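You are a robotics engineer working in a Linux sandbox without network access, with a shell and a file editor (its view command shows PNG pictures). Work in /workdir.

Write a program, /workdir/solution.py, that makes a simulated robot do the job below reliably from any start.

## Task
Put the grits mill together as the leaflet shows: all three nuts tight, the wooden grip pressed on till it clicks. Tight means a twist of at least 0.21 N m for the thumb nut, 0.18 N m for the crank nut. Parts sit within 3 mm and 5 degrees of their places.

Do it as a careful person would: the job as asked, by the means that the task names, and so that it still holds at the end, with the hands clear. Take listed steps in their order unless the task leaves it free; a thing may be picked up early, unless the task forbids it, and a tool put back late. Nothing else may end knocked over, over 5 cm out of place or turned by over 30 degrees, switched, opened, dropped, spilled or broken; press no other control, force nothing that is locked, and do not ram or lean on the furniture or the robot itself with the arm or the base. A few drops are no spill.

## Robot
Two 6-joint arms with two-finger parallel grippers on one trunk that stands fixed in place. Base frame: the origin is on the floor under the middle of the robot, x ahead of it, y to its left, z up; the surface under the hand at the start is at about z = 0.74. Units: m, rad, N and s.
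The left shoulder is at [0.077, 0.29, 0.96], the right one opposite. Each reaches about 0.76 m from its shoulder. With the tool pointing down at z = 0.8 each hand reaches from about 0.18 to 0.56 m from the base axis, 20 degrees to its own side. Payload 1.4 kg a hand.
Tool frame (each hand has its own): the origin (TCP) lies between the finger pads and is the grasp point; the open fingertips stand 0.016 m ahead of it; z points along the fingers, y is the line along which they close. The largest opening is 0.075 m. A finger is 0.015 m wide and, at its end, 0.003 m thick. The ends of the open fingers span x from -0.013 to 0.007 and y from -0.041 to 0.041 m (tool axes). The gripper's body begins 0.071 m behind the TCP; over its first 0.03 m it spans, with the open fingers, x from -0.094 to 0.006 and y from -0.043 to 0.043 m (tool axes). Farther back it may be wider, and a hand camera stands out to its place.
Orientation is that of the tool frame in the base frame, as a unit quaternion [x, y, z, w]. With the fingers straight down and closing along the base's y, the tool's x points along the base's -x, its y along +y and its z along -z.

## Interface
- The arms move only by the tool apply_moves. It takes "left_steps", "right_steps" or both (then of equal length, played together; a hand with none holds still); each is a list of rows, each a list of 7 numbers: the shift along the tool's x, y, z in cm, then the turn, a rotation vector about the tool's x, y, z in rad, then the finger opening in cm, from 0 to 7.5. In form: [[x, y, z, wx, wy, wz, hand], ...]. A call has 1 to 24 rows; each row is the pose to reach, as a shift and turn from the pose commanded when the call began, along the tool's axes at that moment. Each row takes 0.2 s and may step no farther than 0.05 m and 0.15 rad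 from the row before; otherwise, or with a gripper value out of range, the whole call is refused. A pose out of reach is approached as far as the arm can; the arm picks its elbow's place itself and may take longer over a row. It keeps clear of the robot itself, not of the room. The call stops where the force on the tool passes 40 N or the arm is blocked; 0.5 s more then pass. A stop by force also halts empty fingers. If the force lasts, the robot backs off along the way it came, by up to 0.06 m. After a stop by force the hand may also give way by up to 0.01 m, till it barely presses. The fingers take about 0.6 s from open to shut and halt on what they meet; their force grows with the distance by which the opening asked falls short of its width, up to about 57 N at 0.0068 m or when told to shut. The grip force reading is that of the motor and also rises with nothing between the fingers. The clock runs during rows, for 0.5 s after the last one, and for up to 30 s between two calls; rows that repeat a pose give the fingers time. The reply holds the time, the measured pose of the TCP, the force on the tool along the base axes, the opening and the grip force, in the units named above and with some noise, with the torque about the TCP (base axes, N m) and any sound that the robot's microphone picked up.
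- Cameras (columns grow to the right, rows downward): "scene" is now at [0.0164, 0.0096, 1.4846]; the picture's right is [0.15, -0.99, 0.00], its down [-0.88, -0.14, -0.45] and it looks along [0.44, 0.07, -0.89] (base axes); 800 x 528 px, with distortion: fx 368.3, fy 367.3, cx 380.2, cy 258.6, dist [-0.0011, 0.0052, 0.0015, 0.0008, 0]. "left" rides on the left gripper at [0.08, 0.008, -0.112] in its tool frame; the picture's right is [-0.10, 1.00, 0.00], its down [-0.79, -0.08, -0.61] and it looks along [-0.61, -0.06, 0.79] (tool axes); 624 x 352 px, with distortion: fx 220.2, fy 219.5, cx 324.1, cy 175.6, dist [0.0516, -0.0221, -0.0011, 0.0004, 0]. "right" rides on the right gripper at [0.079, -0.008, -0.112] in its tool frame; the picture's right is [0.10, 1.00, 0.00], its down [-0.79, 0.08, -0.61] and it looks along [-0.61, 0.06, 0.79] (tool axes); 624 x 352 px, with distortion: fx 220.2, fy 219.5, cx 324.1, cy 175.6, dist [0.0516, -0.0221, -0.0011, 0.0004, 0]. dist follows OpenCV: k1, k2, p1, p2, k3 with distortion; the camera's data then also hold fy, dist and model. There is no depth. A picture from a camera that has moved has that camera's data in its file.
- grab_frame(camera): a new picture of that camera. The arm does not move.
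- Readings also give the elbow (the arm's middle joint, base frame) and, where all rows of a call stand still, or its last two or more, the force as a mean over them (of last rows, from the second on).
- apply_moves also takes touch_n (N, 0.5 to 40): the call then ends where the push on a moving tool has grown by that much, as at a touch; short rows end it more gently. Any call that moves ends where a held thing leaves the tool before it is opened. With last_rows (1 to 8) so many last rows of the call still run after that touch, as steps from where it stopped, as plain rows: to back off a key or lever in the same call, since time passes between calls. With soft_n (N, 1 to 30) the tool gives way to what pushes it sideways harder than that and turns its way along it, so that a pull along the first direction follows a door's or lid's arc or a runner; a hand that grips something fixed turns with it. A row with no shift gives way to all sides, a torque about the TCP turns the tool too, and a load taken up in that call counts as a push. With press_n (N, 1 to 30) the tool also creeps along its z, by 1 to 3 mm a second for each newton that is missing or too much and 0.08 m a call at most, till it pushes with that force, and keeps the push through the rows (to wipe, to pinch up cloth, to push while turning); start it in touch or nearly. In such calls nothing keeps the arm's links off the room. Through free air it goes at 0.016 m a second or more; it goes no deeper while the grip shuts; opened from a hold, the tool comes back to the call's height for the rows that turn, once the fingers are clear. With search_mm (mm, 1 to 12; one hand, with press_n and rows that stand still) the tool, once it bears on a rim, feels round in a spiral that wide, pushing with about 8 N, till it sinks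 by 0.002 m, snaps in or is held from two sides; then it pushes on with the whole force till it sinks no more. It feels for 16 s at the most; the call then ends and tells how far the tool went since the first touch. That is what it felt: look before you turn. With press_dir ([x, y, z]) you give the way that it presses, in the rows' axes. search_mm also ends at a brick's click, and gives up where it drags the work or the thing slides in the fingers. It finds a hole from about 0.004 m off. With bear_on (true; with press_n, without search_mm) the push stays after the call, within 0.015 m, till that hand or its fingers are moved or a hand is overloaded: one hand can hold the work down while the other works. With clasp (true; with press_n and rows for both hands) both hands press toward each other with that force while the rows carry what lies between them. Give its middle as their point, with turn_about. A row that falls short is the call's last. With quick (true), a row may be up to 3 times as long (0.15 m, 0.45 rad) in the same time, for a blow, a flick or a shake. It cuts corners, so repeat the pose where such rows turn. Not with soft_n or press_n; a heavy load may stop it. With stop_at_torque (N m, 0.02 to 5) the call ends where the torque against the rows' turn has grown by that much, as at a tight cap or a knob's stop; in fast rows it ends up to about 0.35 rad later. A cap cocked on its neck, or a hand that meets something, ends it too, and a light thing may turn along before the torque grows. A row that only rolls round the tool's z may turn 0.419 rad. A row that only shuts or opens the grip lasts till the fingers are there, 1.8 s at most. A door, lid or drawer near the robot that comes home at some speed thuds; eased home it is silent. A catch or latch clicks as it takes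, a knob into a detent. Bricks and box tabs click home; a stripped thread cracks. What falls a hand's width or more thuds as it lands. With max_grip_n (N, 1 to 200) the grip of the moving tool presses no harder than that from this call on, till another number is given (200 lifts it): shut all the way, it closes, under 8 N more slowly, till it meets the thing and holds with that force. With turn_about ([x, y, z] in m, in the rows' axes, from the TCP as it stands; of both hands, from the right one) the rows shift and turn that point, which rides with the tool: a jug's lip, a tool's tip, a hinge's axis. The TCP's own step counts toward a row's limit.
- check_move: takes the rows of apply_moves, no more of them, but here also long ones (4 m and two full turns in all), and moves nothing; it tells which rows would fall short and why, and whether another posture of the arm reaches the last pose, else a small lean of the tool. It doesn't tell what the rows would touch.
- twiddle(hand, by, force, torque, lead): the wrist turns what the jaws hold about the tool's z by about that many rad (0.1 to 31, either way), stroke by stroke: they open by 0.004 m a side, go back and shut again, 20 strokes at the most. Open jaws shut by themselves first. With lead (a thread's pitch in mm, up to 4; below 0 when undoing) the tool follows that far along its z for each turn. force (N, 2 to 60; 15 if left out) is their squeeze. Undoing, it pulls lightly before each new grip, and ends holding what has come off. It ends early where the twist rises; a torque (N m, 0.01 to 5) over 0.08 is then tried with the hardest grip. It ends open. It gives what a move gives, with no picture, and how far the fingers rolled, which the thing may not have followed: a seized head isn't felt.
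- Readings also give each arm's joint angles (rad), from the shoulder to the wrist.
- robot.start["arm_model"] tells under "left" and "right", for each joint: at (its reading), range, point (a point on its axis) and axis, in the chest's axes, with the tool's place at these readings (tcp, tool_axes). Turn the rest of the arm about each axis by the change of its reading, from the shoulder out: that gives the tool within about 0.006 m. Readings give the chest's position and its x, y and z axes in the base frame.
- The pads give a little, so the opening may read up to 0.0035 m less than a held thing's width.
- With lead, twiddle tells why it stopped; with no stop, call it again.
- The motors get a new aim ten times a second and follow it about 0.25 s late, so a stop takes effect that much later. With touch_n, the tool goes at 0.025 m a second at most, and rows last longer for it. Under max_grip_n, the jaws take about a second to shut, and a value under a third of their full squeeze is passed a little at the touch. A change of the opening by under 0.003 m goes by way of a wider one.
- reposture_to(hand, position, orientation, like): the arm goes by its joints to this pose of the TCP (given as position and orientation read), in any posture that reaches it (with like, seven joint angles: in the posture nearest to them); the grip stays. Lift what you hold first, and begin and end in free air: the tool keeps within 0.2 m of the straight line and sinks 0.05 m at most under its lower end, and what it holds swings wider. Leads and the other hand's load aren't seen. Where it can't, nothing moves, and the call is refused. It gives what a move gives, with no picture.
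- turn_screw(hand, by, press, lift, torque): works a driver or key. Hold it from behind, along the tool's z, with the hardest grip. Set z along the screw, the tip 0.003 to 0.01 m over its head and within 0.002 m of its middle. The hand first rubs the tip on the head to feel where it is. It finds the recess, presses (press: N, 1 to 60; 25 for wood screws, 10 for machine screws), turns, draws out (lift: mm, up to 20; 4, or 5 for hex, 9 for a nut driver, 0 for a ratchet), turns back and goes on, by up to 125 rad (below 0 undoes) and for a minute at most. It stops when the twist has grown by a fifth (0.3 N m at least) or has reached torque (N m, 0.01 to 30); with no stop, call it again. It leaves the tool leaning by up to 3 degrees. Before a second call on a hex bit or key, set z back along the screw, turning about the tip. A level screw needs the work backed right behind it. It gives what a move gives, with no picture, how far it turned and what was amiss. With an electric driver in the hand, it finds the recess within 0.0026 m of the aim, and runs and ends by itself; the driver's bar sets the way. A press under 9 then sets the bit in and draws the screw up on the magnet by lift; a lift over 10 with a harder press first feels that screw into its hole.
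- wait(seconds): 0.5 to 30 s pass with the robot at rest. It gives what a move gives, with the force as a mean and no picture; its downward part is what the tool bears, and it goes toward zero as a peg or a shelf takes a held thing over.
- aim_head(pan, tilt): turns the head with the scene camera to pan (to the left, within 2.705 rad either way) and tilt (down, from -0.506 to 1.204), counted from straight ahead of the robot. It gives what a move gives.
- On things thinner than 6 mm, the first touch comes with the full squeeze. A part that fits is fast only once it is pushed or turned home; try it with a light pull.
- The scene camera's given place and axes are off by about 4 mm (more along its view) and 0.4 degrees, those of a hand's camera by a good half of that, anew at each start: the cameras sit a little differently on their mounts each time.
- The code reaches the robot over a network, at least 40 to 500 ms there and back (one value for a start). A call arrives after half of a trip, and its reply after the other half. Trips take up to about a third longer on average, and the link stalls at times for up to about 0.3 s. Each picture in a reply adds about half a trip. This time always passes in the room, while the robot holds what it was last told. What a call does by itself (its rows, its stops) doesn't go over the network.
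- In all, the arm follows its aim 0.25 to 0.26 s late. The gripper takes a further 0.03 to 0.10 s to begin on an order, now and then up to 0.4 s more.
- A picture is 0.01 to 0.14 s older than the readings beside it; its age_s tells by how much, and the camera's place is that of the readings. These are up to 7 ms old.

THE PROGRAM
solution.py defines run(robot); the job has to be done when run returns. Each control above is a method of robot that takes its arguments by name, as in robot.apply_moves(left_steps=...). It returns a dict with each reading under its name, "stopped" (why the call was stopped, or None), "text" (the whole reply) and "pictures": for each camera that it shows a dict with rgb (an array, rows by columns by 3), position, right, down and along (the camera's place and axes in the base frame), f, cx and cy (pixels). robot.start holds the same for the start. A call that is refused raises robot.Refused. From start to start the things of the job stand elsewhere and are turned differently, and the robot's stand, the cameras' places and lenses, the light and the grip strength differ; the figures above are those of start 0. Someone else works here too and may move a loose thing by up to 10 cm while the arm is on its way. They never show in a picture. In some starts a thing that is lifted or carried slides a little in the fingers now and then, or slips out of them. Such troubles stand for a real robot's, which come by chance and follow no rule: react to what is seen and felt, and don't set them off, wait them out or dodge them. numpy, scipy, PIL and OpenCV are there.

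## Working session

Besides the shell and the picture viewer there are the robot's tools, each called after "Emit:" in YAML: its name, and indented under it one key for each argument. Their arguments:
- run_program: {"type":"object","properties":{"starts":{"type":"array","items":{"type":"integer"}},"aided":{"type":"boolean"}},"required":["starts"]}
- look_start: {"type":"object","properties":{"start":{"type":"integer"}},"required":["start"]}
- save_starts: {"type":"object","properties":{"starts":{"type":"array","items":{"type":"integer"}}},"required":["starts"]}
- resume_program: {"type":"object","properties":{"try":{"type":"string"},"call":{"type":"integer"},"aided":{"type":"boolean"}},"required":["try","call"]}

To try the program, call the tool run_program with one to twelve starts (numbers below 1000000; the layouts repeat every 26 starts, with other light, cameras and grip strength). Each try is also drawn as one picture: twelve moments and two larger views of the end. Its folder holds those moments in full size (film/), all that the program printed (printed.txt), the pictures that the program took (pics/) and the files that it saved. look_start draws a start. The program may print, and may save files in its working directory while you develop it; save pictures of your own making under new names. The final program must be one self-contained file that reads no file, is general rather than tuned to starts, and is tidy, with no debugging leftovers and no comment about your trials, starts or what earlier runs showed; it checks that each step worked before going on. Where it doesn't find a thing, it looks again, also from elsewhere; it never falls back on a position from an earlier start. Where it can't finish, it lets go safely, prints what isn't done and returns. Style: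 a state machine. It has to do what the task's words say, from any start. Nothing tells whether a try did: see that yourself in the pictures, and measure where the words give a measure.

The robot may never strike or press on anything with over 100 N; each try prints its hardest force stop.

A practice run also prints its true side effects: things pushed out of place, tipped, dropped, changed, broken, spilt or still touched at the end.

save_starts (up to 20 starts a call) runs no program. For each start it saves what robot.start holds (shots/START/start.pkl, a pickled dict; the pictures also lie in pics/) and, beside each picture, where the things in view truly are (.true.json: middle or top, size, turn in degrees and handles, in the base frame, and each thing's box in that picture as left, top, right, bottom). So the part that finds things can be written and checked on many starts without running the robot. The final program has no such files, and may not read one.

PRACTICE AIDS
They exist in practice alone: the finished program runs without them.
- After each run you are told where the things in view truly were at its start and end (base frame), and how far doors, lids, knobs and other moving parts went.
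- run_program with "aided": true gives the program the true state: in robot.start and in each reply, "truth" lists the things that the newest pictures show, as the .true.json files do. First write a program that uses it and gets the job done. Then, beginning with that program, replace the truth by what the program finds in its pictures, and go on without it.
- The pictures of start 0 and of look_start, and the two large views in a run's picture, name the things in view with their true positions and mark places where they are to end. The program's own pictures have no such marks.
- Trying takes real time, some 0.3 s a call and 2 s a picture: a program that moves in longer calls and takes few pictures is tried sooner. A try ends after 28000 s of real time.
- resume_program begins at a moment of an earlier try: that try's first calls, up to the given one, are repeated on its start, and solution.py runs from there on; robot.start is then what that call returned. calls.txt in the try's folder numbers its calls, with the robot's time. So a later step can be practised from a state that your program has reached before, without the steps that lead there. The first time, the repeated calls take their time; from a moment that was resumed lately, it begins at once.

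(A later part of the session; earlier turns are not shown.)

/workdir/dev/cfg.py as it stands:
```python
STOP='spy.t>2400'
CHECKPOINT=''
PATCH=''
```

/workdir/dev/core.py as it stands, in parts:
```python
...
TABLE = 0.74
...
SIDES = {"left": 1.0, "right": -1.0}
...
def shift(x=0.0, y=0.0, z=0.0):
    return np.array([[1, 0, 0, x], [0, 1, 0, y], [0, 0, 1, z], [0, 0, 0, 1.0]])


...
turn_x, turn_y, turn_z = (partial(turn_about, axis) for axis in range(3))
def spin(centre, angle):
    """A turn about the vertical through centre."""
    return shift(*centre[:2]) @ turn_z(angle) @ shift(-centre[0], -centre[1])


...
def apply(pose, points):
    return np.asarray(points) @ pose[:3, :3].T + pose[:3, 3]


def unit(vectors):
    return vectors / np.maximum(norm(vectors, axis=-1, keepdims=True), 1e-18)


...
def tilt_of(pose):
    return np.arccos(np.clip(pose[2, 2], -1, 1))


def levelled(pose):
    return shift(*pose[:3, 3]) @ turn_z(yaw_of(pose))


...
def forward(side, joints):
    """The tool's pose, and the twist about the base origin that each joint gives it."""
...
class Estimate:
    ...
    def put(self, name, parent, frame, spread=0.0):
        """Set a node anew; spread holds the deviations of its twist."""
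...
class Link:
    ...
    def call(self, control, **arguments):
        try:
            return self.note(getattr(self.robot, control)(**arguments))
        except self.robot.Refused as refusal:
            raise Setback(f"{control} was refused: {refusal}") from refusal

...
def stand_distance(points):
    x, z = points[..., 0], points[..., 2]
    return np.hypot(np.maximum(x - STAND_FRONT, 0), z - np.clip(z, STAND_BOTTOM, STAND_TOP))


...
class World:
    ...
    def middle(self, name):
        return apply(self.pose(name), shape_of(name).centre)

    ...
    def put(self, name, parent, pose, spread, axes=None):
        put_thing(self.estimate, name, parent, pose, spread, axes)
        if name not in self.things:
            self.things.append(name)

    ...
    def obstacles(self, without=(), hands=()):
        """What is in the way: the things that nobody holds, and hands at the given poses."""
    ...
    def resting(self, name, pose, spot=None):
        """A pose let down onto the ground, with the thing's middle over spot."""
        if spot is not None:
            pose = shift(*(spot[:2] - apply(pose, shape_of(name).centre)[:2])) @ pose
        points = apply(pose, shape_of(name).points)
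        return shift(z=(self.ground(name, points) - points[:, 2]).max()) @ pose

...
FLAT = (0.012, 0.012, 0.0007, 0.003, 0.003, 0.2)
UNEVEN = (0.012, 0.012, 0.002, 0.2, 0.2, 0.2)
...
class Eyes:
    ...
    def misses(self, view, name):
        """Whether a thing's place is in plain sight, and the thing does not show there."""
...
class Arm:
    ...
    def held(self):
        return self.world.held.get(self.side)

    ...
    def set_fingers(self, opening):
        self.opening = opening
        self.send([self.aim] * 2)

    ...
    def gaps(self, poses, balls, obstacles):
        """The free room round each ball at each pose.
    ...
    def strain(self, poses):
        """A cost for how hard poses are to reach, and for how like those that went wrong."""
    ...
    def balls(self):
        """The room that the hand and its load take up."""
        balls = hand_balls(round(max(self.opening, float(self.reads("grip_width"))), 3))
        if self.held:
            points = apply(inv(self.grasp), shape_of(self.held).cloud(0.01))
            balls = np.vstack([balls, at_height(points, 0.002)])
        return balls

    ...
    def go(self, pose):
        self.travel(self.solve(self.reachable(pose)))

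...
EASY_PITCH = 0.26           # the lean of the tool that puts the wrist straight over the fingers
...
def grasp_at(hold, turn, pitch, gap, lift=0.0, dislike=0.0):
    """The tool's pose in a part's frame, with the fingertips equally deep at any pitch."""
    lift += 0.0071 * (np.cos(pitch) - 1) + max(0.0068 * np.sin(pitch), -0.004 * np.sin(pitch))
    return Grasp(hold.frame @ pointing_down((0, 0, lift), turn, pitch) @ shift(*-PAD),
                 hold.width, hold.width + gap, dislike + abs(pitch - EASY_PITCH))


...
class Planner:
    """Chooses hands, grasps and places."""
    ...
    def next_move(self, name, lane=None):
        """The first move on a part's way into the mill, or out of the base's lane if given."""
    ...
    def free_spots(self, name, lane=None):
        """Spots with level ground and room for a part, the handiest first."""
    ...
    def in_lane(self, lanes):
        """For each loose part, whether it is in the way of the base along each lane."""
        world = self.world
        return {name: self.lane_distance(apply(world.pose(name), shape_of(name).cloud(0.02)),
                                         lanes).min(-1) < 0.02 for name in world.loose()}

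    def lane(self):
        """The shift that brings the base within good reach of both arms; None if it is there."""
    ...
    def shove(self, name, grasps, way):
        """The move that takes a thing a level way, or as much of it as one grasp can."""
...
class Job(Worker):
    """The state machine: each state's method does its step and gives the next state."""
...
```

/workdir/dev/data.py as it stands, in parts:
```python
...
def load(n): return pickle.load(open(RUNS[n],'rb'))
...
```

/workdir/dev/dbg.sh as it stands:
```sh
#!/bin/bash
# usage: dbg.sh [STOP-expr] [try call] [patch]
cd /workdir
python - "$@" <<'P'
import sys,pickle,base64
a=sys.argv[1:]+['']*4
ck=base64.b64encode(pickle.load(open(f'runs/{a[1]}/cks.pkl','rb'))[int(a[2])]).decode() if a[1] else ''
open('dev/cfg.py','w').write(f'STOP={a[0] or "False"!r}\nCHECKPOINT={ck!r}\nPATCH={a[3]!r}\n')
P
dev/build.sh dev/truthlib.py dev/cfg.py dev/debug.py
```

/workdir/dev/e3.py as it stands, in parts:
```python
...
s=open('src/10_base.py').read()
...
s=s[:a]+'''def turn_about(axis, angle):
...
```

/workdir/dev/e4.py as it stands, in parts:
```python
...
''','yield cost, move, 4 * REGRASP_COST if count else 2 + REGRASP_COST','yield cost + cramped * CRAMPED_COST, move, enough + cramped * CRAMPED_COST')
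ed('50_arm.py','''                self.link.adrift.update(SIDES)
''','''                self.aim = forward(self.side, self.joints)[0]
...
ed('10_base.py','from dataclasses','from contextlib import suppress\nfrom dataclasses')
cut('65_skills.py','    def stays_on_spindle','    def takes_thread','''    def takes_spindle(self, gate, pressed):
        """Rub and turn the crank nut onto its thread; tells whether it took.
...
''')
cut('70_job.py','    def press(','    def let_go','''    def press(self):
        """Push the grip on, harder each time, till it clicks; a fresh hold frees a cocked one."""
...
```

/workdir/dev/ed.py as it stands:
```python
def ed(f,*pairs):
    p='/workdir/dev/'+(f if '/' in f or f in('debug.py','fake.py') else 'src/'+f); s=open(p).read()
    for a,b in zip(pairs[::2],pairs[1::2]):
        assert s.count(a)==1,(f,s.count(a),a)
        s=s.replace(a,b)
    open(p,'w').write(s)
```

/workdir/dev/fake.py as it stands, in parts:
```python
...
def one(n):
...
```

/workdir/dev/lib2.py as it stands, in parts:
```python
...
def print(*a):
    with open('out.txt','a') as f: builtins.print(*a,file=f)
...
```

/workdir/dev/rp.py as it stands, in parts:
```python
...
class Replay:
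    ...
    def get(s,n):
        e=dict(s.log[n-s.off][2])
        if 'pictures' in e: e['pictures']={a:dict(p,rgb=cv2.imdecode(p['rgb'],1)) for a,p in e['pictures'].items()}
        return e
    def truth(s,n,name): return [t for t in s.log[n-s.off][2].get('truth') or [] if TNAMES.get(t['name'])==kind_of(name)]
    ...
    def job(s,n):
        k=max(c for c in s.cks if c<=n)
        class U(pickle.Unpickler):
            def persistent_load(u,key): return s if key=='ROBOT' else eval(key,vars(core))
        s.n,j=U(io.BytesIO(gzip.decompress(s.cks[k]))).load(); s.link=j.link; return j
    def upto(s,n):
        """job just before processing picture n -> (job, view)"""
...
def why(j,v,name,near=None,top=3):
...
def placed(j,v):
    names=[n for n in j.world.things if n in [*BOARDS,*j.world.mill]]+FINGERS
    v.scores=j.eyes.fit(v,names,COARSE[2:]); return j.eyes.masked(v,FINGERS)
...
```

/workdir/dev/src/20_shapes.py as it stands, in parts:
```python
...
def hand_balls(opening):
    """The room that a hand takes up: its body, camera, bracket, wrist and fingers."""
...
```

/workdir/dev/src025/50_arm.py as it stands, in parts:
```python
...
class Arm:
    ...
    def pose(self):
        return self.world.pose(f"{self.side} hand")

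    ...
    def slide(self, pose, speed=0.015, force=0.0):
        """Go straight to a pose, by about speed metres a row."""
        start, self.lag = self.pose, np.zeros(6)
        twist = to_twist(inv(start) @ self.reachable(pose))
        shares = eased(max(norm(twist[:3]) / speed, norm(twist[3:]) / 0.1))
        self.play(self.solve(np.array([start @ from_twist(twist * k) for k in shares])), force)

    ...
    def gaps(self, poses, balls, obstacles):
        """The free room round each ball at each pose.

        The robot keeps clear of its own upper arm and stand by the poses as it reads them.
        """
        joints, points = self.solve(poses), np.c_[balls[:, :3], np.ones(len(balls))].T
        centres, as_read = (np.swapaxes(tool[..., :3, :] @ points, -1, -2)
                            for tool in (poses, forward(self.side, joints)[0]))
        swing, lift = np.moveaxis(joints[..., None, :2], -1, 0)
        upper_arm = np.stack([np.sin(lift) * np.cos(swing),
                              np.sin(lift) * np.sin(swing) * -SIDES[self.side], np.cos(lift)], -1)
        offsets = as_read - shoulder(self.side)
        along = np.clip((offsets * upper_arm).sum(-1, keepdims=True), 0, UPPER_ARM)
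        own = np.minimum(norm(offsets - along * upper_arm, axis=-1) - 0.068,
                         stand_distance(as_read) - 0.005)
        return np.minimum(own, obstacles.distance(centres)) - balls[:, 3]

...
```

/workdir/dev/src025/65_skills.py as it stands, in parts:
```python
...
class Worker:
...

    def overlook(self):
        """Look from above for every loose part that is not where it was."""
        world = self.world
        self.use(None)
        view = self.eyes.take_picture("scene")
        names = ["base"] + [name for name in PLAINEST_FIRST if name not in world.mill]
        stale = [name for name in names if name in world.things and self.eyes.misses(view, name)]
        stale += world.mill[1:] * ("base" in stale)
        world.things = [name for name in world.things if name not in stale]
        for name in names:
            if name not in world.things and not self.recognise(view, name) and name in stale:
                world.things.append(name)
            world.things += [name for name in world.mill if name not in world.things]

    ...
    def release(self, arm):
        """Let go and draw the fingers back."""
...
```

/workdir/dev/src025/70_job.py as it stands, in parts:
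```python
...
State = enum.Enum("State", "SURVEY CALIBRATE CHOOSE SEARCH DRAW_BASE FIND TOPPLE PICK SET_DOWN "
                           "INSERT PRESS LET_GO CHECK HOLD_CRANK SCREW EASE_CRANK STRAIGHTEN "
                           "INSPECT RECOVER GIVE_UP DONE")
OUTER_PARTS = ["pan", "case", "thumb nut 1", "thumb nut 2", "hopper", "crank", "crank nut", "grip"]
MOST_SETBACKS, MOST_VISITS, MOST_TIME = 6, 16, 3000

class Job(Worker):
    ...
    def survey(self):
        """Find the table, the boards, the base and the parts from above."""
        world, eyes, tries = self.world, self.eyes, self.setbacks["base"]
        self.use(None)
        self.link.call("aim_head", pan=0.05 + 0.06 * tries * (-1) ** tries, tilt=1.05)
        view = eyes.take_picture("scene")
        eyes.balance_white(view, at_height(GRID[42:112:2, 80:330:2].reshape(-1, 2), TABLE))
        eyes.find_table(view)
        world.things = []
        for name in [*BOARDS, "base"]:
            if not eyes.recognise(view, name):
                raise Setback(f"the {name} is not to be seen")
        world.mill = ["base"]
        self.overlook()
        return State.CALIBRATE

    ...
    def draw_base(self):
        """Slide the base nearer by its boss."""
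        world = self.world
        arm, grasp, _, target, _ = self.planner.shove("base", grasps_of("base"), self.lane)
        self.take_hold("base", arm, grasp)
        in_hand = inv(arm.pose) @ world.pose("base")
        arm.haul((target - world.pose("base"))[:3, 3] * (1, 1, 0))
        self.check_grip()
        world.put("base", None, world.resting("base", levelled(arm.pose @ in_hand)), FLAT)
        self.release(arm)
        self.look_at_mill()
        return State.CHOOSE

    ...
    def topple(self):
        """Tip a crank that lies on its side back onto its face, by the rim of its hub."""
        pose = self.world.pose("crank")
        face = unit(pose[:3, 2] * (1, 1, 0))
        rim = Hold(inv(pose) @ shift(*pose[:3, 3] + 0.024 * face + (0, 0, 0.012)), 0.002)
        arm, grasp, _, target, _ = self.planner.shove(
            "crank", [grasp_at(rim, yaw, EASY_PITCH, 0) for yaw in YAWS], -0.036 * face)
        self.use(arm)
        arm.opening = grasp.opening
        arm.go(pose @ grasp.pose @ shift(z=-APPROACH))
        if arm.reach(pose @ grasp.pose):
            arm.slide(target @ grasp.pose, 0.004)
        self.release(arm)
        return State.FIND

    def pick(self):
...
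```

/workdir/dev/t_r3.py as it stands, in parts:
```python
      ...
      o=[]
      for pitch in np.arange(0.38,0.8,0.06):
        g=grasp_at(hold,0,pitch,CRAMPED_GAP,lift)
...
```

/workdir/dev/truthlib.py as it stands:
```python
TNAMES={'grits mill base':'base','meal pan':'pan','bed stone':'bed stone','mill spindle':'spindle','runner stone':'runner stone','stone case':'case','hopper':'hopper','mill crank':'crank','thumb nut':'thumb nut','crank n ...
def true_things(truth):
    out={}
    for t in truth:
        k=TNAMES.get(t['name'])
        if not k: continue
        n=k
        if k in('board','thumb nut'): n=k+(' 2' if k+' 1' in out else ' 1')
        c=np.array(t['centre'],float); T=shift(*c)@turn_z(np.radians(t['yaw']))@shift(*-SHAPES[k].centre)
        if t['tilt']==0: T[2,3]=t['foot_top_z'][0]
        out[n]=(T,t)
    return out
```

```bash
cd /workdir/dev; sed -i "s/np.arange(0.38,0.8,0.06)/-np.arange(0.40,0.8,0.06)/" t_r3.py; OMP_NUM_THREADS=1 python t_r3.py
```

```text
[ 167.6 -375.2  749.3] [{'name': 'crank nut', 'centre': [0.168, -0.373, 0.748], 'size': [0.026, 0.026, 0.016], 'yaw': -90.0, 'tilt': 0, 'foot_top_z': [0.74, 0.756]}]
3 [0. 0. 0.] 0.025 1
r 150 0.003  -4-15  1| -2-14 -0| -0-11 -1|  2 -9 -2|  3 -7 -7|  5 -5-12|  7 -2-16
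r 150 0.0055  -4-15  2| -2-14  2| -1-12  1|  1-10 -1|  2 -8 -4|  4 -6-10|  5 -4-14
r 150 0.0075  -5-15  4| -4-13  3| -2-12  3| -0-11 -0|  1 -9 -3|  3 -7 -8|  4 -5-13
r 150 0.0095  -6-15  6| -4-13  5| -3-12  4| -1-10  1|  0 -9 -2|  2 -8 -6|  3 -6-11
r 165 0.003   1-10  1|  4 -5 -0|  6 -3 -2|  8 -1 -8|  9  1 -9| 11  3-14| 13  5-18
r 165 0.0055  -0-10  3|  3 -5  2|  5 -3  0|  6 -2 -6|  8  0 -6| 10  2-12| 11  4-17
r 165 0.0075  -1 -9  5|  3 -6  4|  4 -4  2|  6 -2 -4|  7 -1 -7|  9  1-10| 10  3-16
r 165 0.0095  -1-10  7|  2 -7  6|  4 -5  4|  5 -4 -2|  7 -2 -8|  8 -0 -8|  9  1-14
r 180 0.003   6 -3  1|  8 -1  0|  9  1 -3| 11  2 -7| 13  4-10| 14  6-15| 16  8-18
r 180 0.0055   5 -3  4|  7 -1  2|  9  1 -0| 10  1 -6| 11  3 -7| 13  5-13| 15  7-18
r 180 0.0075   5 -4  5|  6 -2  4|  8 -0  2|  9  0 -5| 11  2 -6| 12  4-11| 14  6-16
r 180 0.0095   5 -5  7|  6 -3  6|  7 -1  3|  8 -1 -3| 10  1 -7| 11  3 -9| 12  5-14
r 195 0.003   1 -9  2|  3 -7 -0|  5 -4 -3|  7 -2 -7| 10  0-10| 11  2-15| 13  5-19
r 195 0.0055   1 -9  4|  3 -7  1|  5 -5 -1|  6 -3 -7|  8 -1 -8| 10  1-13| 11  3-18
r 195 0.0075   0 -9  5|  2 -7  3|  3 -6  1|  5 -4 -5|  7 -2 -7|  8  0-11| 10  2-16
r 195 0.0095  -1 -9  6|  1 -7  4|  3 -5  2|  4 -4 -3|  6 -2 -7|  8 -0 -9|  9  2-14
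r 210 0.003  -6-14-17| -4-12-16| -2-10-17| -0 -8-23|  2 -7-25|  4 -5-26|  6 -3-25
r 210 0.0055  -6-16-16| -4-14-18| -3-12-16| -1-10-20|  1 -7-25|  3 -5-26|  5 -3-25
r 210 0.0075  -6-15-16| -4-14-18| -2-12-17| -1-11-18|  1 -9-24|  2 -6-25|  4 -4-25
r 210 0.0095  -6-15-15| -4-14-17| -3-12-17| -1-11-17|  0 -9-22|  2 -7-24|  3 -5-25
```

```bash
cd /workdir/dev; cat > t_r4.py <<'E'
from rp import *
import glob,os,re
b=hand_balls(0.033)
for f in sorted(glob.glob('/workdir/runs/0[12]*_start*/log.pkl')):
    run=f.split('/')[3]; st=int(run.split('start')[1].split('_')[0])
    if st%26 not in (10,11): continue
    try: log=pickle.load(open(f,'rb'))
    except Exception as e: continue
    res=[]
    for i,(c,k,e) in enumerate(log):
        if 'left_joint angles' not in e: continue
        for side in SIDES:
            T=forward(side,np.delete(e[f'{side}_joint angles'],2))[0]
            g=stand_distance(apply(T,b[:,:3]))-b[:,3]
            res.append((g.min(),i,side,tuple((b[g.argmin()]*1000).round().astype(int)),e.get('stopped'),re.findall(r'[^.]*(?:reach|itself|own)[^.]*\.',e.get('text',''))[:1]))
    res.sort(key=lambda r:r[0])
    print(run); 
    for r in res[:3]+[r for r in res[3:] if r[0]<0.03 and (r[4] or r[5])][:3]: print('   ',round(r[0]*1000,1),r[1],r[2],[int(x) for x in r[3]],r[4],str(r[5])[:160])
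E
OMP_NUM_THREADS=1 timeout 300 python t_r4.py
```

```text
  File "/workdir/dev/t_r4.py", line 10, in <module>
    for i,(c,k,e) in enumerate(log):
          ^^^^^^^
ValueError: not enough values to unpack (expected 3, got 2)
```

```bash
cd /workdir/dev; sed -i "s/    res=\[\]/    res=[]\n    if len(log[0])!=3: continue/; s/if st%26 not in (10,11): continue/if st%26 not in (10,11) and not run.startswith('016'): continue/" t_r4.py; OMP_NUM_THREADS=1 timeout 500 python t_r4.py | cut -c1-220; grep -h "stopped" /workdir/runs/0[12][0-9]_*/out.txt | cut -c1-160 | sed 's/[0-9.]\+/N/g' | sort | uniq -c | sort -rn | head
```

```text
016_start0
019_start37
    3.5 417 left [-12, 39, -88, 21] None []
    3.6 416 left [-12, 39, -88, 21] None []
    10.2 415 left [-12, 39, -88, 21] None []
020_start140
    2.7 344 left [-86, -34, -55, 6] None ["0761]\nleft hand out of reach, approached as far as the arm can: row 4 (row 4: the arm would meet the robot's body; short by 0."]
    2.9 361 left [-86, -34, -55, 6] None ["0854]\nleft hand out of reach, approached as far as the arm can: row 3 (row 3: the arm would meet the robot's body; short by 0."]
    3.3 345 left [-86, -34, -55, 6] None []
    3.6 395 left [-86, -34, -55, 6] None ["0766]\nleft hand out of reach, approached as far as the arm can: row 3 (row 3: the arm would meet the robot's body; short by 0."]
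    3.6 378 left [-86, -34, -55, 6] None ["0765]\nleft hand out of reach, approached as far as the arm can: row 2 (row 2: the arm would meet the robot's body; short by 0."]
    3.6 429 left [-86, -34, -55, 6] None ["0728]\nleft hand out of reach, approached as far as the arm can: row 2 (row 2: the arm would meet the robot's body; short by 0."]
020_start141
    -2.2 643 right [4, 19, 6, 2] None ["2181]\nright hand out of reach, approached as far as the arm can: row 1 (row 1: the arm would meet the robot's body; short by 0."]
    -2.1 644 right [4, 19, 6, 2] None []
    -1.6 623 right [0, 22, -21, 6] None ["2091]\nright hand out of reach, approached as far as the arm can: row 3 (row 3: the arm would meet the robot's body; short by 0."]
    -1.5 612 right [3, 20, -5, 3] None ["2121]\nright hand out of reach, approached as far as the arm can: row 4 (row 4: the arm would meet the robot's body; short by 0."]
    -1.5 633 right [4, 18, 10, 2] None ["2128]\nright hand out of reach, approached as far as the arm can: row 2 (row 2: the arm would meet the robot's body; short by 0."]
022_start141
    4.3 18 right [-2, 25, -32, 8] None []
    4.4 6 right [0, 22, -21, 6] None []
    4.4 7 right [0, 22, -21, 6] None []
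023_start166
    16.3 560 right [-86, 34, -55, 6] None []
    16.6 561 right [-86, 34, -55, 6] None ["1594]\nright hand out of reach, approached as far as the arm can: row 4 (row 4: the arm would meet the robot's body; short by 0."]
    17.0 578 right [-86, 34, -55, 6] None []
025_start219
    3.4 601 right [0, -22, -21, 6] None []
    3.8 626 right [0, 22, -21, 6] None []
    4.1 625 right [0, 22, -21, 6] None []
    219   ! N stopped in row N (left hand): the torque grew by the amount asked; the commanded pose is now the measured one
     55   ! N stopped in row N (right hand): the torque grew by the amount asked; the commanded pose is now the measured one
     20   ! N stopped in row N (right hand): the held thing left the tool; the commanded pose is now the measured one
     17   ! N stopped in row N (left hand): the held thing left the tool; the commanded pose is now the measured one
      8 >>> thumb nut N: the left arm stopped: out of reach
      6 >>> pan: the left arm stopped: stopped in row N (left hand): the held thing left the tool; the commanded pose is now the measured one
      5 >>> crank nut: the right arm stopped: out of reach
      5 >>> base: the left arm stopped: stopped in row N (left hand): the held thing left the tool; the commanded pose is now the measured one
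      4 >>> grip: the right arm stopped: stopped in row N (right hand): the held thing left the tool; the commanded pose is now the measured one
      4 >>> crank: the right arm stopped: stopped in row N (right hand): the held thing left the tool; the commanded pose is now the measured one
```

```bash
cd /workdir/dev; sed -n 88,124p src/20_shapes.py; sed -n 160,225p src/20_shapes.py; cat debug.py | cut -c1-220; cat ed.py
```

```text
                            for back, front, inner, outer, z in sections]])


SHAPES = {
    "board": Shape("white", [plate(-125, 125, 150, 12, 0, 10)]),
    "socket": Shape("white", [lathe([(7, 0), (13.6, 0), (13.6, 30), (7, 30)])]),
    "base": Shape(
        "red",
        [plate(-100, 100, 72, 22, 5, 13), lathe([(0, 13), (39.7, 13), (39.7, 33), (0, 33)], 48)]
        + [lathe([(0, 13), (8.5, 13), (8.5, 82.3), (0, 82.3)], x=x) for x in (-78, 78)],
        [[hexagon(25, 33), hexagon(25, 44.6), circle(6, 44.6), circle(6, 33)],
         lathe([(0, 0), (5, 0), (5, 5), (0, 5)], 6)]
        + [lathe([(0, 82.3), (3.8, 82.3), (3.8, 96), (2.8, 97), (0, 97)], 16, x)
           for x in (-78, 78)]),
    "pan": Shape("grey", [lathe([(41, 0), (63.6, 0), (66.1, 22), (63.7, 22), (61.2, 2.5),
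                                 (43.4, 2.5), (43.4, 18), (41, 18)], 48)]),
    "bed stone": Shape("grey", [lathe([(19, 0), (45, 0), (45, 19.7), (19, 19.7)], 48)],
                       [lathe([(7.2, 10), (19, 10), (19, 19.7), (12, 19.7), (12, 34), (7.2, 34)])]),
    "spindle": Shape("steel", [lathe([(0, 0), (4.5, 0), (6, 2), (6, 48), (7.7, 48), (7.7, 68.6),
                                      (6, 69.6), (6, 126), (5.4, 126), (5.4, 136), (3.9, 136),
                                      (3.9, 142), (2.9, 143), (0, 143)], 16)]),
    "runner stone": Shape("sand", [lathe([(21, 0), (45, 0), (45, 21.3), (21, 21.3)], 48)],
                          [lathe([(7.6, 14), (14, 14), (14, 38), (7.6, 38)])]),
    "case": Shape(
        "cream",
        [lathe([(48, 0), (51, 0), (51, 45.3), (26.4, 45.7), (26.4, 58), (22.6, 58), (22.6, 42.7),
                (48, 42.3)], 48),
         plate(49, 91, 12, 0.2, 42.8, 48, 78, 4.4), plate(-91, -49, 12, 0.2, 42.8, 48, -78, 4.4)]),
    "thumb nut": Shape("brass", [lathe([(4.1, 0), (7.3, 0), (7.3, 5.3), (13.8, 5.3), (13.8, 15),
                                        (4.1, 15)])]),
    "hopper": Shape("copper", [lathe([(19.2, 0), (21.4, 0), (21.4, 12.2), (26.8, 12.2),
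                                      (26.8, 15.2), (21.4, 15.2), (21.4, 16), (43, 41.7), (43, 54),
                                      (40.4, 54), (40.4, 42.7), (19.2, 17)], 36)]),
    "crank": Shape("black", [lathe([(5.4, 0), (12, 0), (12, 9.7), (5.4, 9.7)]),
                             plate(10, 84, 6, 0.01, 0.7, 9.1, 40),
                             lathe([(0, 0), (9, 0), (9, 9.7), (3.8, 9.7), (3.8, 27), (2.8, 28),
                                    (0, 28)], x=84)]),

# A place for the fingers: they come down the frame's z and close along its y, or turned from
# that in so many even steps.
Hold = namedtuple("Hold", "frame width turns", defaults=[1])
# A tight spot on a part's way down: the height of the part's underside there, whether a hexagon
# has to match, and how far up the part the opening lies.
Gate = namedtuple("Gate", "height keyed mouth", defaults=[False, 0.0])


def from_all_sides(top, side, bottom, width):
    """Holds across a small round part, at these heights for a hand from its top, side or bottom."""
    return tuple(Hold(shift(z=z) @ turn_y(angle), width, turns)
                 for z, angle, turns in ((top, 0, 1), (side, PI / 2, 2), (bottom, PI, 1)))


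@dataclass(frozen=True)
class Part:
    """What the job needs to know about a part; heights are above the base's feet."""
    host: str = ""              # the part that it goes onto
    seat: float = 0.0           # height of its underside in the finished mill
    clear: float = 0.0          # height from which it must come straight down
    gates: tuple = ()
    holds: tuple = ()
    weight: float = 0.0
    tight: float = 0.0          # the twist that makes a nut tight
    gap: float = 0.02           # how much wider than it the fingers open
    rests: tuple = (0.0,)       # the tilts at which it lies still on level ground
    leans: float = 0.25         # how far the edge of a board may tilt it from those
    period: float = 0.0         # the turn after which it looks the same; 0 for a round part


PARTS = {
    "board": Part(leans=0, period=PI),
    "socket": Part(),
    "base": Part(holds=(Hold(shift(z=0.043), 0.026, 6),), leans=0, period=PI),
    "pan": Part("base", 0.014, 0.11, (Gate(0.034),),
                (Hold(shift(0, 0.0641, 0.015) @ turn_x(-0.113), 0.0024, 2),), 1.25, gap=0.016),
    "bed stone": Part("base", 0.034, 0.11, (Gate(0.045, True),),
                      (Hold(shift(z=0.031), 0.024),), 3.6),
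    "spindle": Part("base", 0.02, 0.085, (Gate(0.068), Gate(0.045)),
                    (Hold(shift(z=0.092), 0.012),), 1.5, rests=(PI / 2,), leans=0),
    "runner stone": Part("base", 0.054, 0.177,
                         (Gate(0.149, False, 0.014), Gate(0.075, True, 0.014)),
                         (Hold(shift(z=0.0335), 0.028),), 3.4),
    "case": Part("base", 0.04, 0.177, (Gate(0.076), Gate(0.055, False, 0.043)),
                 (Hold(shift(z=0.056), 0.0525, 24),), 2.3, period=PI),
    "thumb nut": Part("base", 0.088, 0.12, (Gate(0.097),),
                      from_all_sides(0.011, 0.01, 0.005, 0.0275),
                      0.3, tight=0.21, gap=0.014, rests=(0, PI / 2, PI), leans=0.9),
    "hopper": Part("case", 0.086, 0.177, (Gate(0.098),),
                   (Hold(shift(0, 0.0417, 0.052), 0.0026, 2),), 0.7, gap=0.016, rests=(0, 1.05)),
    "crank": Part("spindle", 0.146, 0.18, (Gate(0.163), Gate(0.156, True)),
                  tuple(Hold(shift(x, 0, 0.0095), 0.012, 2) for x in (0.025, 0.05)), 0.8,
                  rests=(0, PI / 2, -PI / 2), leans=0.45, period=2 * PI),
    "crank nut": Part("spindle", 0.156, 0.185, (Gate(0.163),),
                      from_all_sides(0.0105, 0.008, 0.005, 0.025),
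                      0.2, tight=0.18, gap=0.014, rests=(0, PI / 2, PI), leans=0.9),
    "grip": Part("crank", 0.156, 0.19, (Gate(0.174),), from_all_sides(0.031, 0.03, 0.028, 0.025),
                 0.1, rests=(0, 1.5, PI), leans=0),
}
THREAD = 0.00125 / (2 * PI)
DROOP = 0.14                # how the crank hangs till its nut is tight
CRANK_PLAY = 0.14           # how far it turns either way on the spindle's hexagon
BEARING = shift(z=0.018)    # the point of the spindle about which it can lean
CRANK_PIN = Hold(shift(0.084, 0, 0.02), 0.0076)
LEAFLET = ["pan", "bed stone", "spindle", "runner stone", "case", "thumb nut 1", "thumb nut 2",
import pickle, traceback, time, io, gzip, base64
np.set_printoptions(suppress=True,linewidth=250,precision=1)
class _Pick(pickle.Pickler):
    def persistent_id(s,o):
        if isinstance(o,type) and globals().get(o.__name__) is o and o.__module__==Job.__module__: return o.__name__
        if isinstance(o,State): return 'State.'+o.name
        if isinstance(o,_Spy): return 'ROBOT'
class _Unpick(pickle.Unpickler):
    def persistent_load(s,k): return s.robot if k=='ROBOT' else eval(k)
class _Spy:
    def __init__(s,robot): s.r=robot; s.Refused=robot.Refused; s.start=robot.start; s.n=0; s.log=[]; s.truth={}; s.t=robot.start['t']; s.out=open('out.txt','w'); s.keep('start',{},robot.start)
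    def say(s,*a): s.out.write(' '.join(map(str,a))+'\n'); s.out.flush()
    def keep(s,c,k,r):
        s.t=r.get('t',s.t); s.now=r.get('truth') or []
        e={a:b for a,b in r.items() if a!='pictures'}
        if c in('start','grab_frame'): e['pictures']={a:{x:(cv2.imencode('.png',np.ascontiguousarray(y))[1] if x=='rgb' else y) for x,y in p.items()} for a,p in r.get('pictures',{}).items()}
        s.log.append((c,k,e))
        for l in r.get('text','').split('\n'):
            if 'heard' in l or 'reach' in l or 'stopped' in l: s.say('  !',s.n,l[:200])
    def __getattr__(s,c):
        def f(**k):
            r=getattr(s.r,c)(**k); s.n+=1; s.keep(c,k,r); return r
        return f
def _truth_of(job,spy,name):
    c=job.world.middle(name); ts=[t for t in spy.now if TNAMES.get(t['name'])==kind_of(name)]
    return min(ts,key=lambda t:norm(c-t['centre']),default=None)
def _cmp(job,spy,name):
    w=job.world
    if name not in w.things: return ''
    t=_truth_of(job,spy,name); b=_truth_of(job,spy,'base')
    if b: spy.truth['base']=b
    if not t: return ''
    e=(w.middle(name)-t['centre'])*1000; b=spy.truth.get('base'); s=f'e{e.round()}'
    if b and name!='base' and part_of(name).host in w.mill and norm(w.off_seat(name)[:2,3])<.03:
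        B=shift(*b['centre'][:2],TABLE)@turn_z(yaw_of(w.pose('base'))+wrap(np.radians(b['yaw'])-yaw_of(w.pose('base')),PI))
        s=f"est{apply(inv(w.pose('base')),w.middle(name))*1000-[0,0,shape_of(name).centre[2]*1000]} true{apply(inv(B),t['centre'])*1000-[0,0,shape_of(name).centre[2]*1000]}"
    return s+f" tilt {np.degrees(tilt_of(w.pose(name))):.0f}/{t['tilt']} yaw {np.degrees(yaw_of(w.pose(name))):.0f}/{t['yaw']:.0f}"
def _instrument(get,spy):
    def after(cls,name,fn):
        f=getattr(cls,name)
        def g(s,*a,**k):
            r=f(s,*a,**k)
            try: fn(s,r,*a,**k)
            except Exception: spy.say('dbg',traceback.format_exc()[-200:])
            return r
        setattr(cls,name,g)
    cmp=lambda n=None:_cmp(get(),spy,n or get().name)
    ab=lambda n:n[:2]+n[-1]
    after(Eyes,'look',lambda s,v,c,also=():spy.say('  look',spy.n,c[0],' '.join(f'{ab(n)}{x*100:.0f}' for n,x in v.scores.items() if x is not None and (x<.45 or n in('base',get().name))),cmp()))
    after(Eyes,'recognise',lambda s,r,v,n,*a:spy.say('  rec',spy.n,v.camera[0],n,r,cmp(n) if r else ''))
    after(Worker,'look_at_mill',lambda s,r:s.arm.held and spy.say('   mill',cmp()))
    after(Worker,'land',lambda s,r,g,o:spy.say('  land',g.height,o*1000,cmp()))
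    for f in('takes_thread','sinks_in','takes_spindle'): after(Worker,f,lambda s,r,g,p:spy.say('  passed',r,cmp()))
    after(Eyes,'find_crank',lambda s,r,v:spy.say('   crank',round(r['crank'] or -1,2),cmp('crank')))
    after(Arm,'nudge',lambda s,r,p,m:get().state is State.STRAIGHTEN and spy.say('  nudge',m*1000,cmp('crank nut')))
    after(Arm,'sway',lambda s,r,w:spy.say('  sway',round(r,2),cmp()))
    after(Worker,'lower',lambda s,r,h:spy.say('  lower',round(h,3),cmp()))
    after(Worker,'take_hold',lambda s,r,n,a,g:spy.say('  hold',n,a.reads('grip_width')*1000,a.reads('grip_force'),to_twist(inv(s.world.pose(n)@g.pose)@a.pose)*1000,cmp(n)))
    after(Worker,'release',lambda s,r,a:spy.say('  released',cmp()))
    after(Arm,'turn',lambda s,r,p,c,a,**k:'force' in k and spy.say('  turn',spy.n,round(a[-1],2),r,'Mz',s.reads('torque')[2],'F',s.reads('wrist_force'),'w',s.reads('grip_width'),cmp(),(_truth_of(get(),spy,'crank') or {})
    after(Arm,'slide',lambda s,r,p,v=0,f=0:np.any(f) and spy.say('  push',f,s.reads('wrist_force'),(s.pose-p)[:3,3]*1000,cmp()))
    after(Planner,'next_move',lambda s,m,n,l:spy.say('  plan',m.arm.side,round(m.grasp.dislike,2),m.final,m.target[:3,3]*100))
    after(Planner,'shove',lambda s,m,n,g,l:spy.say('  drag',m.arm.side,round(m.grasp.dislike,2),l*100))
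    after(Planner,'stroke',lambda s,m,*a:spy.say('  stroke',m.arm.side,round(m.grasp.dislike,2),round(m.angle,2)))
    after(Planner,'crank_hold',lambda s,m:spy.say('  crank_hold',m.arm.side,round(m.grasp.dislike,2),round(m.angle,2)))
def run(robot):
    spy=_Spy(robot); cks={}
    if CHECKPOINT:
        u=_Unpick(io.BytesIO(gzip.decompress(base64.b64decode(CHECKPOINT)))); u.robot=spy; spy.n,job=u.load(); exec(PATCH)
    else: job=Job(spy); exec(PATCH,globals(),{'job':job})
    _instrument(lambda:job,spy); real=print; msgs=[]
    globals()['print']=lambda *a:(spy.say('>>>',*a),msgs.append(' '.join(a)[:70]))
    try:
        while job.state is not State.DONE:
            b=io.BytesIO(); rd=job.link.reading; job.link.reading={k:v for k,v in rd.items() if k not in('pictures','truth')}; _Pick(b).dump((spy.n,job)); job.link.reading=rd; cks[spy.n]=gzip.compress(b.getvalue(),1)
            spy.say(f'#{spy.n} t{spy.t:.0f} cpu{time.process_time():.0f}',job.state.name,job.name); job.step()
            if eval(STOP): msgs.append('debug stop'); break
    except Exception: spy.say(traceback.format_exc()); msgs.append(traceback.format_exc()[-250:])
    globals()['print']=real; print(f't{spy.t:.0f}',' | '.join(msgs)[-600:])
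    pickle.dump(spy.log,open('log.pkl','wb')); pickle.dump(cks,open('cks.pkl','wb'))
def ed(f,*pairs):
    p='/workdir/dev/'+(f if '/' in f or f in('debug.py','fake.py') else 'src/'+f); s=open(p).read()
    for a,b in zip(pairs[::2],pairs[1::2]):
        assert s.count(a)==1,(f,s.count(a),a)
        s=s.replace(a,b)
    open(p,'w').write(s)
```

```bash
cd /workdir/dev; python - <<'E'
from ed import ed
ed('50_arm.py','stand_distance(as_read) - 0.005)','stand_distance(as_read) - 0.002)')
ed('70_job.py','''        arm, grasp, _, target, _ = self.planner.shove(
            "crank", [grasp_at(rim, yaw, EASY_PITCH, 0) for yaw in YAWS], -0.036 * face)
''','''        grasps = [grasp_at(rim, yaw, EASY_PITCH + step, 0)
                  for yaw in YAWS for step in np.linspace(-0.8, 0.8, 9)]
        arm, grasp, _, target, _ = self.planner.shove("crank", grasps, -0.036 * face)
''','''            arm.slide(target @ grasp.pose, 0.004)
        self.release(arm)
        return State.FIND
''','''            arm.slide(target @ grasp.pose, 0.004)
        self.release(arm)
        return State.CHOOSE
''','''        self.overlook()
        missing''','''        self.overlook(doubted=self.name if self.visits[self.name, State.FIND] % 4 == 3 else None)
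        missing''','MOST_SETBACKS, MOST_VISITS, MOST_TIME = 6, 16, 3000','MOST_SETBACKS, MOST_VISITS, MOST_TIME = 8, 16, 3000')
ed('65_skills.py','''    def overlook(self):
        """Look from above for every loose part that is not where it was."""''','''    def overlook(self, doubted=None):
        """Look from above for every loose part that is not where it was, and for a doubted one."""''',
'''        stale = [name for name in names if name in world.things and self.eyes.misses(view, name)]
''','''        stale = [name for name in names if name in world.things
                 and (name == doubted or self.eyes.misses(view, name))]
''')
E
cd ..; dev/build.sh; cd dev; grep -n "TOPPLE\|>>>\|rec .* crank " /workdir/runs/025_start223/out.txt | tail -22 | cut -c1-150 | head -12
cat > t_r5.py <<'E'
from rp import *
r=Replay('025_start223'); j=r.job(486); w=j.world; print(j.state, w.middle('crank'), tilt_of(w.pose('crank')), r.truth(486,'crank'))
f=Planner.shove
def g(s,*a):
    m=f(s,*a); print('shove',m.arm.side,m.grasp.dislike,(m.target-w.pose('crank'))[:3,3],(w.pose('crank')@m.grasp.pose)); raise Halt
Planner.shove=g
try: j.topple()
except Halt: pass
except Setback as e: print(e)
P=w.pose('crank'); face=unit(P[:3,2]*(1,1,0))
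w.put('crank',None,w.resting('crank',shift(*-0.015*face)@levelled(P)),FLAT)
m=j.planner.next_move('crank'); print(m.arm.side,m.grasp.dislike,m.final)
r=Replay('025_start214')
j,v=r.upto(7); 
j=r.job(0); j.step(); print('214',j.world.middle('crank') if 'crank' in j.world.things else None, r.truth(7,'crank'))
for n in (493,498):
    j,v=r.upto(n); v=placed(j,v); why(j,v,'crank',j.world.middle('crank'))
r=Replay('025_start219')
for n in (32,597):
    j,v=r.upto(n); v=placed(j,v); why(j,v,'crank nut',np.array([.168,-.373,.75]))
E
OMP_NUM_THREADS=1 timeout 500 python t_r5.py
```

```text
284:  rec 480 s crank True e[3. 1. 1.] tilt 90/90 yaw -8/-7
285:  rec 480 s crank nut True e[ 4.  1. -0.] tilt 0/0 yaw 0/-140
288:  rec 484 l crank True e[ 3. -0.  1.] tilt 90/90 yaw -7/-7
291:  rec 486 l crank True e[ 4.  1. -1.] tilt 90/90 yaw -7/-7
292:#486 t1120 cpu130 TOPPLE crank
293:>>> crank: no hand has room to move the crank
299:  rec 494 l crank True e[3. 1. 0.] tilt 89/90 yaw -7/-7
300:#494 t1142 cpu133 TOPPLE crank
301:>>> crank: no hand has room to move the crank
307:  rec 502 l crank True e[ 3. -0.  0.] tilt 90/90 yaw -7/-7
308:#502 t1164 cpu134 TOPPLE crank
309:>>> crank: no hand has room to move the crank
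State.RECOVER [0.646 0.077 0.75 ] 1.5793635845205605 [{'name': 'mill crank', 'centre': [0.642, 0.076, 0.751], 'size': [0.105, 0.024, 0.028], 'yaw': -7.0, 'tilt': 90, 'foot_top_z': [0.737, 0.764]}]
shove left 0.40000000000000013 [0.004 0.036 0.   ] [[-0.559  0.707  0.434  0.6  ]
 [ 0.559  0.707 -0.434  0.076]
 [-0.613  0.    -0.79   0.771]
 [ 0.     0.     0.     1.   ]]
left 1.2799999999999985 True
214 [ 0.276 -0.437  0.754] [{'name': 'mill crank', 'centre': [0.275, -0.44, 0.754], 'size': [0.105, 0.024, 0.028], 'yaw': 122.0, 'tilt': 0, 'foot_top_z': [0.74, 0.768]}]
crank False [ 20 -21  76]T90:0.56 [ 20 -20  76]T90:0.56 [ 19 -20  76]T90:0.54
crank False [ 28 -43  76]T10:0.75 [ 28 -43  75]T0:0.75 [ 25 -40  77]T30:0.66
crank nut True [ 17 -37  75]T90:1.29 [ 17 -37  75]T10:1.20 [ 17 -37  75]T0:1.13
crank nut True [ 17 -38  75]T10:1.61 [ 17 -38  75]T0:1.55 [ 17 -38  75]T180:1.26
```

```bash
cd /workdir/dev; cat fake.py | cut -c1-260; cat o.sh; cat build.sh
```

```text
"""Blind kinematic fake: exercises planner + job logic on all layouts."""
import sys,pickle,time,traceback; sys.path[:0]=['/workdir/dev']
from core import *
import core, lay
exec(open('/workdir/dev/truthlib.py').read())
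np.set_printoptions(suppress=True,linewidth=200,precision=2)
class R:
    class Refused(Exception): pass
    def __init__(s,n):
        s.start=pickle.load(open(f'/workdir/shots/{n}/start.pkl','rb')); s.r=dict(s.start); s.r['stopped']=None; s.n=n; s.cmd={}; s.t=0; s.k=0; s.pics=0; s.calls=0
    def setp(s,h,T): s.calls+=1; s.cmd[h]=T; s.r[h+'_joint angles']=np.insert(inverse(h,T),2,0); return dict(s.r)
    def reposture_to(s,hand,position,orientation,like):
        T=shift(*position); T[:3,:3]=Rotation.from_quat(orientation).as_matrix(); return s.setp(hand,T)
    def apply_moves(s,**k):
        h='left' if 'left_steps' in k else 'right'; r=np.array(k[h+'_steps']); s.t+=len(r)*.2+.8; q=3 if k.get('quick') else 1
        d=np.diff(np.vstack([np.zeros(7),r]),axis=0); assert norm(d[:,:3],axis=1).max()<5*q and 0<=r[:,6].min() and r[:,6].max()<=7.5
        s.r[h+'_grip_width']=r[-1,6]/100 or s.job.width; s.r['text']='heard: snap' if s.job.state is State.PRESS else ''; s.r['stopped']=None
        s.r[h+'_torque']=[0,0,0.6]
        if 'stop_at_torque' in k:
            s.k+=1; s.r[h+'_torque']=[0,0,0.1]
            if s.k%3==0: s.r['stopped']='torque'
        return s.setp(h,s.cmd[h]@from_twist(r[-1,:6]/[100,100,100,1,1,1]))
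    def wait(s,**k): return dict(s.r)
    def aim_head(s,**k): return dict(s.r)
class V: scores=Counter({n:1 for n in LEAFLET+['base']})
class FakeEyes:
    def __init__(s,w,r): s.w=w; s.r=r; s.tt=true_things(lay.things(r.n))
    def take_picture(s,c): s.r.pics+=1; return V
    def look(s,c,also=(),lift=0): s.r.pics+=1; return V
    def balance_white(s,*a): pass
    def find_table(s,v):
        f=min(min(t['centre'][0]-min(t['size'][:2])/2 for T,t in s.tt.values())-0.03,0.29); l=max(t['centre'][1]+t['size'][1]/2 for T,t in s.tt.values())+0.04
        s.w.table=Table((GRID[...,0]>f)&(GRID[...,0]<f+.55)&(GRID[...,1]<l)&(GRID[...,1]>l-1.28))
    def misses(s,*a): return False
    def adopt(s,v,n,g): return s.recognise(v,n)
    def follow(s,*a,**k): return 1
    def recognise(s,v,name,near=None,likely=()):
        w=s.w
        if name in w.things:
            P=w.pose(name)
            if s.r.job.visits[name,State.SET_DOWN]:
                t=tilt_of(P); rest=min(part_of(name).rests,key=lambda r:abs(r-t)); ax=unit(np.cross((0,0,1),P[:3,2])); w.put(name,None,w.resting(name,from_twist(np.r_[0,0,0,ax*(rest-t)])@P,w.middle(name)),FLAT)
            return True
        if name not in s.tt:
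            if near is None: return False
            w.put(name,None,w.resting(name,np.eye(4),np.array([w.table.front+.04,-.25])),FLAT); return True
        T,t=s.tt[name]; c=np.array(t['centre'])
        if t['tilt']>2 and name!='spindle':
            d=w.downhill(name,c,0.005)
            if name=='crank': d=T[:3,0]*(np.sign(T[:3,0]@d) or 1)
            if not d.any(): d=np.array([np.cos(s.r.n),np.sin(s.r.n),0])
            T=w.resting(name,from_twist(np.r_[0,0,0,np.radians(t['tilt'])*np.cross((0,0,1),d)])@T,c)
        w.put(name,None,T,FLAT); return True
Worker.takes_spindle=Worker.takes_thread=lambda *a:True
Arm.lead=lambda s,j,w,f:np.zeros(6)
def one(n):
    r=R(n); j=r.job=Job(r); j.eyes=FakeEyes(j.world,r); out=[]; t0=time.time(); core.print=lambda *a:out.append('<'+' '.join(a)+'>')
    P=j.planner
    def wrapf(name,fmt):
        f=getattr(P,name)
        def g(*a,**k):
            t=time.time(); m=f(*a,**k); out.append(fmt(m,*a)+(f'({time.time()-t:.0f}s)' if time.time()-t>3 else '')); return m
        setattr(P,name,g)
    ab=lambda n:n[:2]+n[-1]
    wrapf('next_move',lambda m,n,l:f'{ab(n)}{m.arm.side[0].upper()}{m.grasp.dislike*100:.0f}'+('' if m.final else '>'))
    wrapf('shove',lambda m,n,g,l:f'DRAG{m.arm.side[0]}{m.grasp.dislike*100:.0f}:{norm(l)*100:.0f}cm{m.target[:2,3]}')
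    wrapf('stroke',lambda m,n,*a:f'~{m.arm.side[0]}{m.grasp.dislike*100:.0f}/{m.angle:.1f}')
    wrapf('crank_hold',lambda m:f'H{m.grasp.dislike:.1f}/{m.angle:.1f}')
    try: j.run()
    except Exception: out.append(traceback.format_exc()[-700:])
    return f'{n} {r.t:.0f}s {r.calls}c {r.pics}p cpu{time.time()-t0:.0f} '+' '.join(out).replace('<The mill is together.>','OK').replace('0/-2.9','').replace('L0','L').replace('R0','R')
if __name__=='__main__':
    from multiprocessing import Pool
    cv2.setNumThreads(1)
    for x in Pool(2).imap(one,[int(a) for a in sys.argv[1:]] or range(26)): print(x[:900],flush=True)
sed -e 's/  */ /g' -e 's/\. / /g' -e 's/\.\]/]/g' -e 's/\[ /[/g' -e 's/ \]/]/g' -e 's/, /,/g' -e 's/\b0\./\./g' -e 's/  */ /g' -e 's/ tilt / T/' -e 's/ yaw / Y/' -e 's/ cpu[0-9]*//' -e 's/thumb nut /tn/' -e 's/ stone//' /workdir/runs/$1/out.txt | cut -c1-${2:-400}
#!/bin/bash
# usage: build.sh [extra files appended]
cd /workdir
python - "$@" <<'P'
import sys,glob
parts=[open(f).read().strip('\n') for f in sorted(glob.glob('dev/src/*.py'))]
core='\n\n\n'.join(parts)+'\n'
open('dev/core.py','w').write(core)
open('solution.py','w').write(core+''.join('\n\n'+open(f).read() for f in sys.argv[1:]))
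P
```

```bash
cd /workdir/dev; cat > patch2.txt <<'E'
job.laid=0; job.dropped=0
def lay(s):
    w,arm=s.world,s.arm; ob=w.obstacles(); balls=np.vstack([arm.balls(),hand_balls(0.036)]); best=None
    for spot in s.planner.free_spots("crank")[:4]:
        P=np.array([shift(*spot,TABLE+h)@turn_z(y)@turn_x(a)@shift(-.04) for h in (.04,.05,.06,.07) for y in YAWS for a in (1.3,-1.3)])
        T=P@arm.grasp; c=np.max([arm.strain(T),arm.strain(shift(z=.05)@T),arm.strain(T@shift(z=-.05))],axis=0)+200*(P[:,2,3]-TABLE)
        ok=np.isfinite(c)
        if ok.any():
            c[ok]+=np.where(arm.gaps(T[ok],balls,ob).min(-1)>.003,0,np.inf)
            if np.isfinite(c.min()) and (best is None or c.min()<best[0]): best=(c.min(),T[c.argmin()])
    if best is None: print("cannot lay"); s.state=State.DONE; return
    arm.go(shift(z=.05)@best[1]); arm.slide(best[1]); arm.set_fingers(.036); arm.slide(best[1]@shift(z=-.04)); arm.slide(shift(z=.05)@arm.pose)
    w.put("crank",None,w.resting("crank",levelled(best[1]@inv(arm.grasp))),UNEVEN); w.held.clear(); s.state=State.CHOOSE
def drop(s):
    w,arm=s.world,s.arm; spot=s.planner.free_spots("spindle")[np.random.default_rng().integers(3)]
    arm.go(shift(*(spot-w.middle("spindle")[:2]),-.02)@arm.pose); arm.set_fingers(.06); s.link.call("wait",seconds=1); arm.slide(shift(z=.08)@arm.pose)
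    w.put("spindle",None,w.resting("spindle",w.pose("spindle")),UNEVEN); w.held.clear(); s.state=State.CHOOSE
def step(s,_f=Job.step,lay=lay,drop=drop):
    st,w=s.state,s.world
    _f(s)
    if st is State.CALIBRATE:
        nut="crank nut" not in w.things or w.middle("crank nut")[0]<.19
        s.todo=["crank nut","crank"] if nut else ["crank"] if s.planner.lane() is not None and any(s.planner.in_lane(s.planner.lane()).values()) else ["spindle","crank"]
        print("todo",*s.todo)
    if s.todo[0]!="spindle": s.visits["base",State.DRAW_BASE]=5*(len(s.todo)<4)
    if st is State.SET_DOWN and s.name=="crank nut" and s.state is State.FIND: s.todo.remove("crank nut"); s.state=State.CHOOSE; print("nut out")
    if st is State.TOPPLE: print("toppled")
    if st is State.CHECK and s.state is State.CHOOSE: print(s.name,"in")
    try:
        if st is State.PICK and s.lane is None and s.state is not State.RECOVER:
            if s.name=="spindle" and not s.dropped: s.dropped=1; drop(s)
            if s.name=="crank": s.laid+=1; print("lay"); lay(s)
    except Setback as e: print("patch",str(e)); s.state=State.RECOVER
Job.step=step
def next_move(s,name,lane=None,_f=Planner.next_move): return _f(s,name,np.zeros(2) if name=="crank" else lane)
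Planner.next_move=next_move
E
sed -e 's/    try: j.run()/    exec(open("patch2.txt").read(),vars(core),{"job":j})\n    try:\n        while j.state is not State.DONE and j.laid<2: j.step()/' -e 's/Pool(2).imap/Pool(2,maxtasksperchild=1).imap/' fake.py > fake2.py; OMP_NUM_THREADS=1 timeout 280 python fake2.py 11 0 3 5 7 9 13 14; grep -c DRAW_BASE /workdir/runs/02[035]_start*/out.txt | sed 's/.*start//; s/\/out.txt//' | awk -F: '{printf "%d:%d ", $1%26, $2}'
```

```text
11 170s 69c 18p cpu52 <todo crank nut crank> crtR60>(22s) <nut out> crkL(3s) <lay> crkL(3s) <lay>
0 221s 94c 26p cpu24 <todo spindle crank> speL(4s) <patch the left arm does not reach that far> <spindle: no grasp brings the spindle on> speL(4s) <spindle in> crkR <lay> crkL <lay>
3 131s 48c 12p cpu14 <todo crank> crkL128 <lay> crkL128 <lay>
5 119s 47c 12p cpu26 <todo crank> crkR24>(8s) <lay> crkR12>(8s) <lay>
7 122s 47c 12p cpu14 <todo crank> crkR12>(5s) <lay> crkL12 <lay>
9 120s 48c 12p cpu19 <todo crank> crkR>(7s) <lay> crkR63>(6s) <lay>
13 125s 47c 12p cpu11 <todo crank> crkL48 <lay> crkR12>(4s) <lay>
14 214s 92c 26p cpu19 <todo spindle crank> speL24(3s) <patch the left arm does not reach that far> <spindle: no grasp brings the spindle on> speL24 <spindle in> crkR12 <lay> crkR12 <lay>
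6:0 7:1 8:1 9:2 10:0 11:0 13:1 16:1 18:1 19:1 21:1 23:1 0:0 3:2 7:1 10:1 14:0 16:1 17:1 21:1 22:1 23:1 24:1 25:1 1:1 2:1 4:1 6:0 8:1 9:1 11:0 12:0 15:1 16:1 18:1 20:1 
```

```bash
cd /workdir/dev; python - <<'E'
from ed import ed
ed('./patch2.txt','''    arm.go(shift(*(spot-w.middle("spindle")[:2]),-.02)@arm.pose);''','''    c=w.middle("spindle"); T=np.array([shift(*(spot-c[:2])*k,-.02)@spin(c,y)@arm.pose for k in (1,.7,.4) for y in YAWS]); arm.go(T[(arm.strain(T)+np.repeat([0,1,2],24)).argmin()]);''')
E
OMP_NUM_THREADS=1 timeout 280 python fake2.py 0 14; cd ..; dev/dbg.sh "spy.t>430" "" "" "$(cat dev/patch2.txt)"; python -c "import solution"
```

```text
0 193s 81c 22p cpu20 <todo spindle crank> speL(4s) speL <spindle in> crkR <lay> crkL <lay>
14 187s 80c 22p cpu16 <todo spindle crank> speL24 speR12 <spindle in> crkR12 <lay> crkR12 <lay>
```

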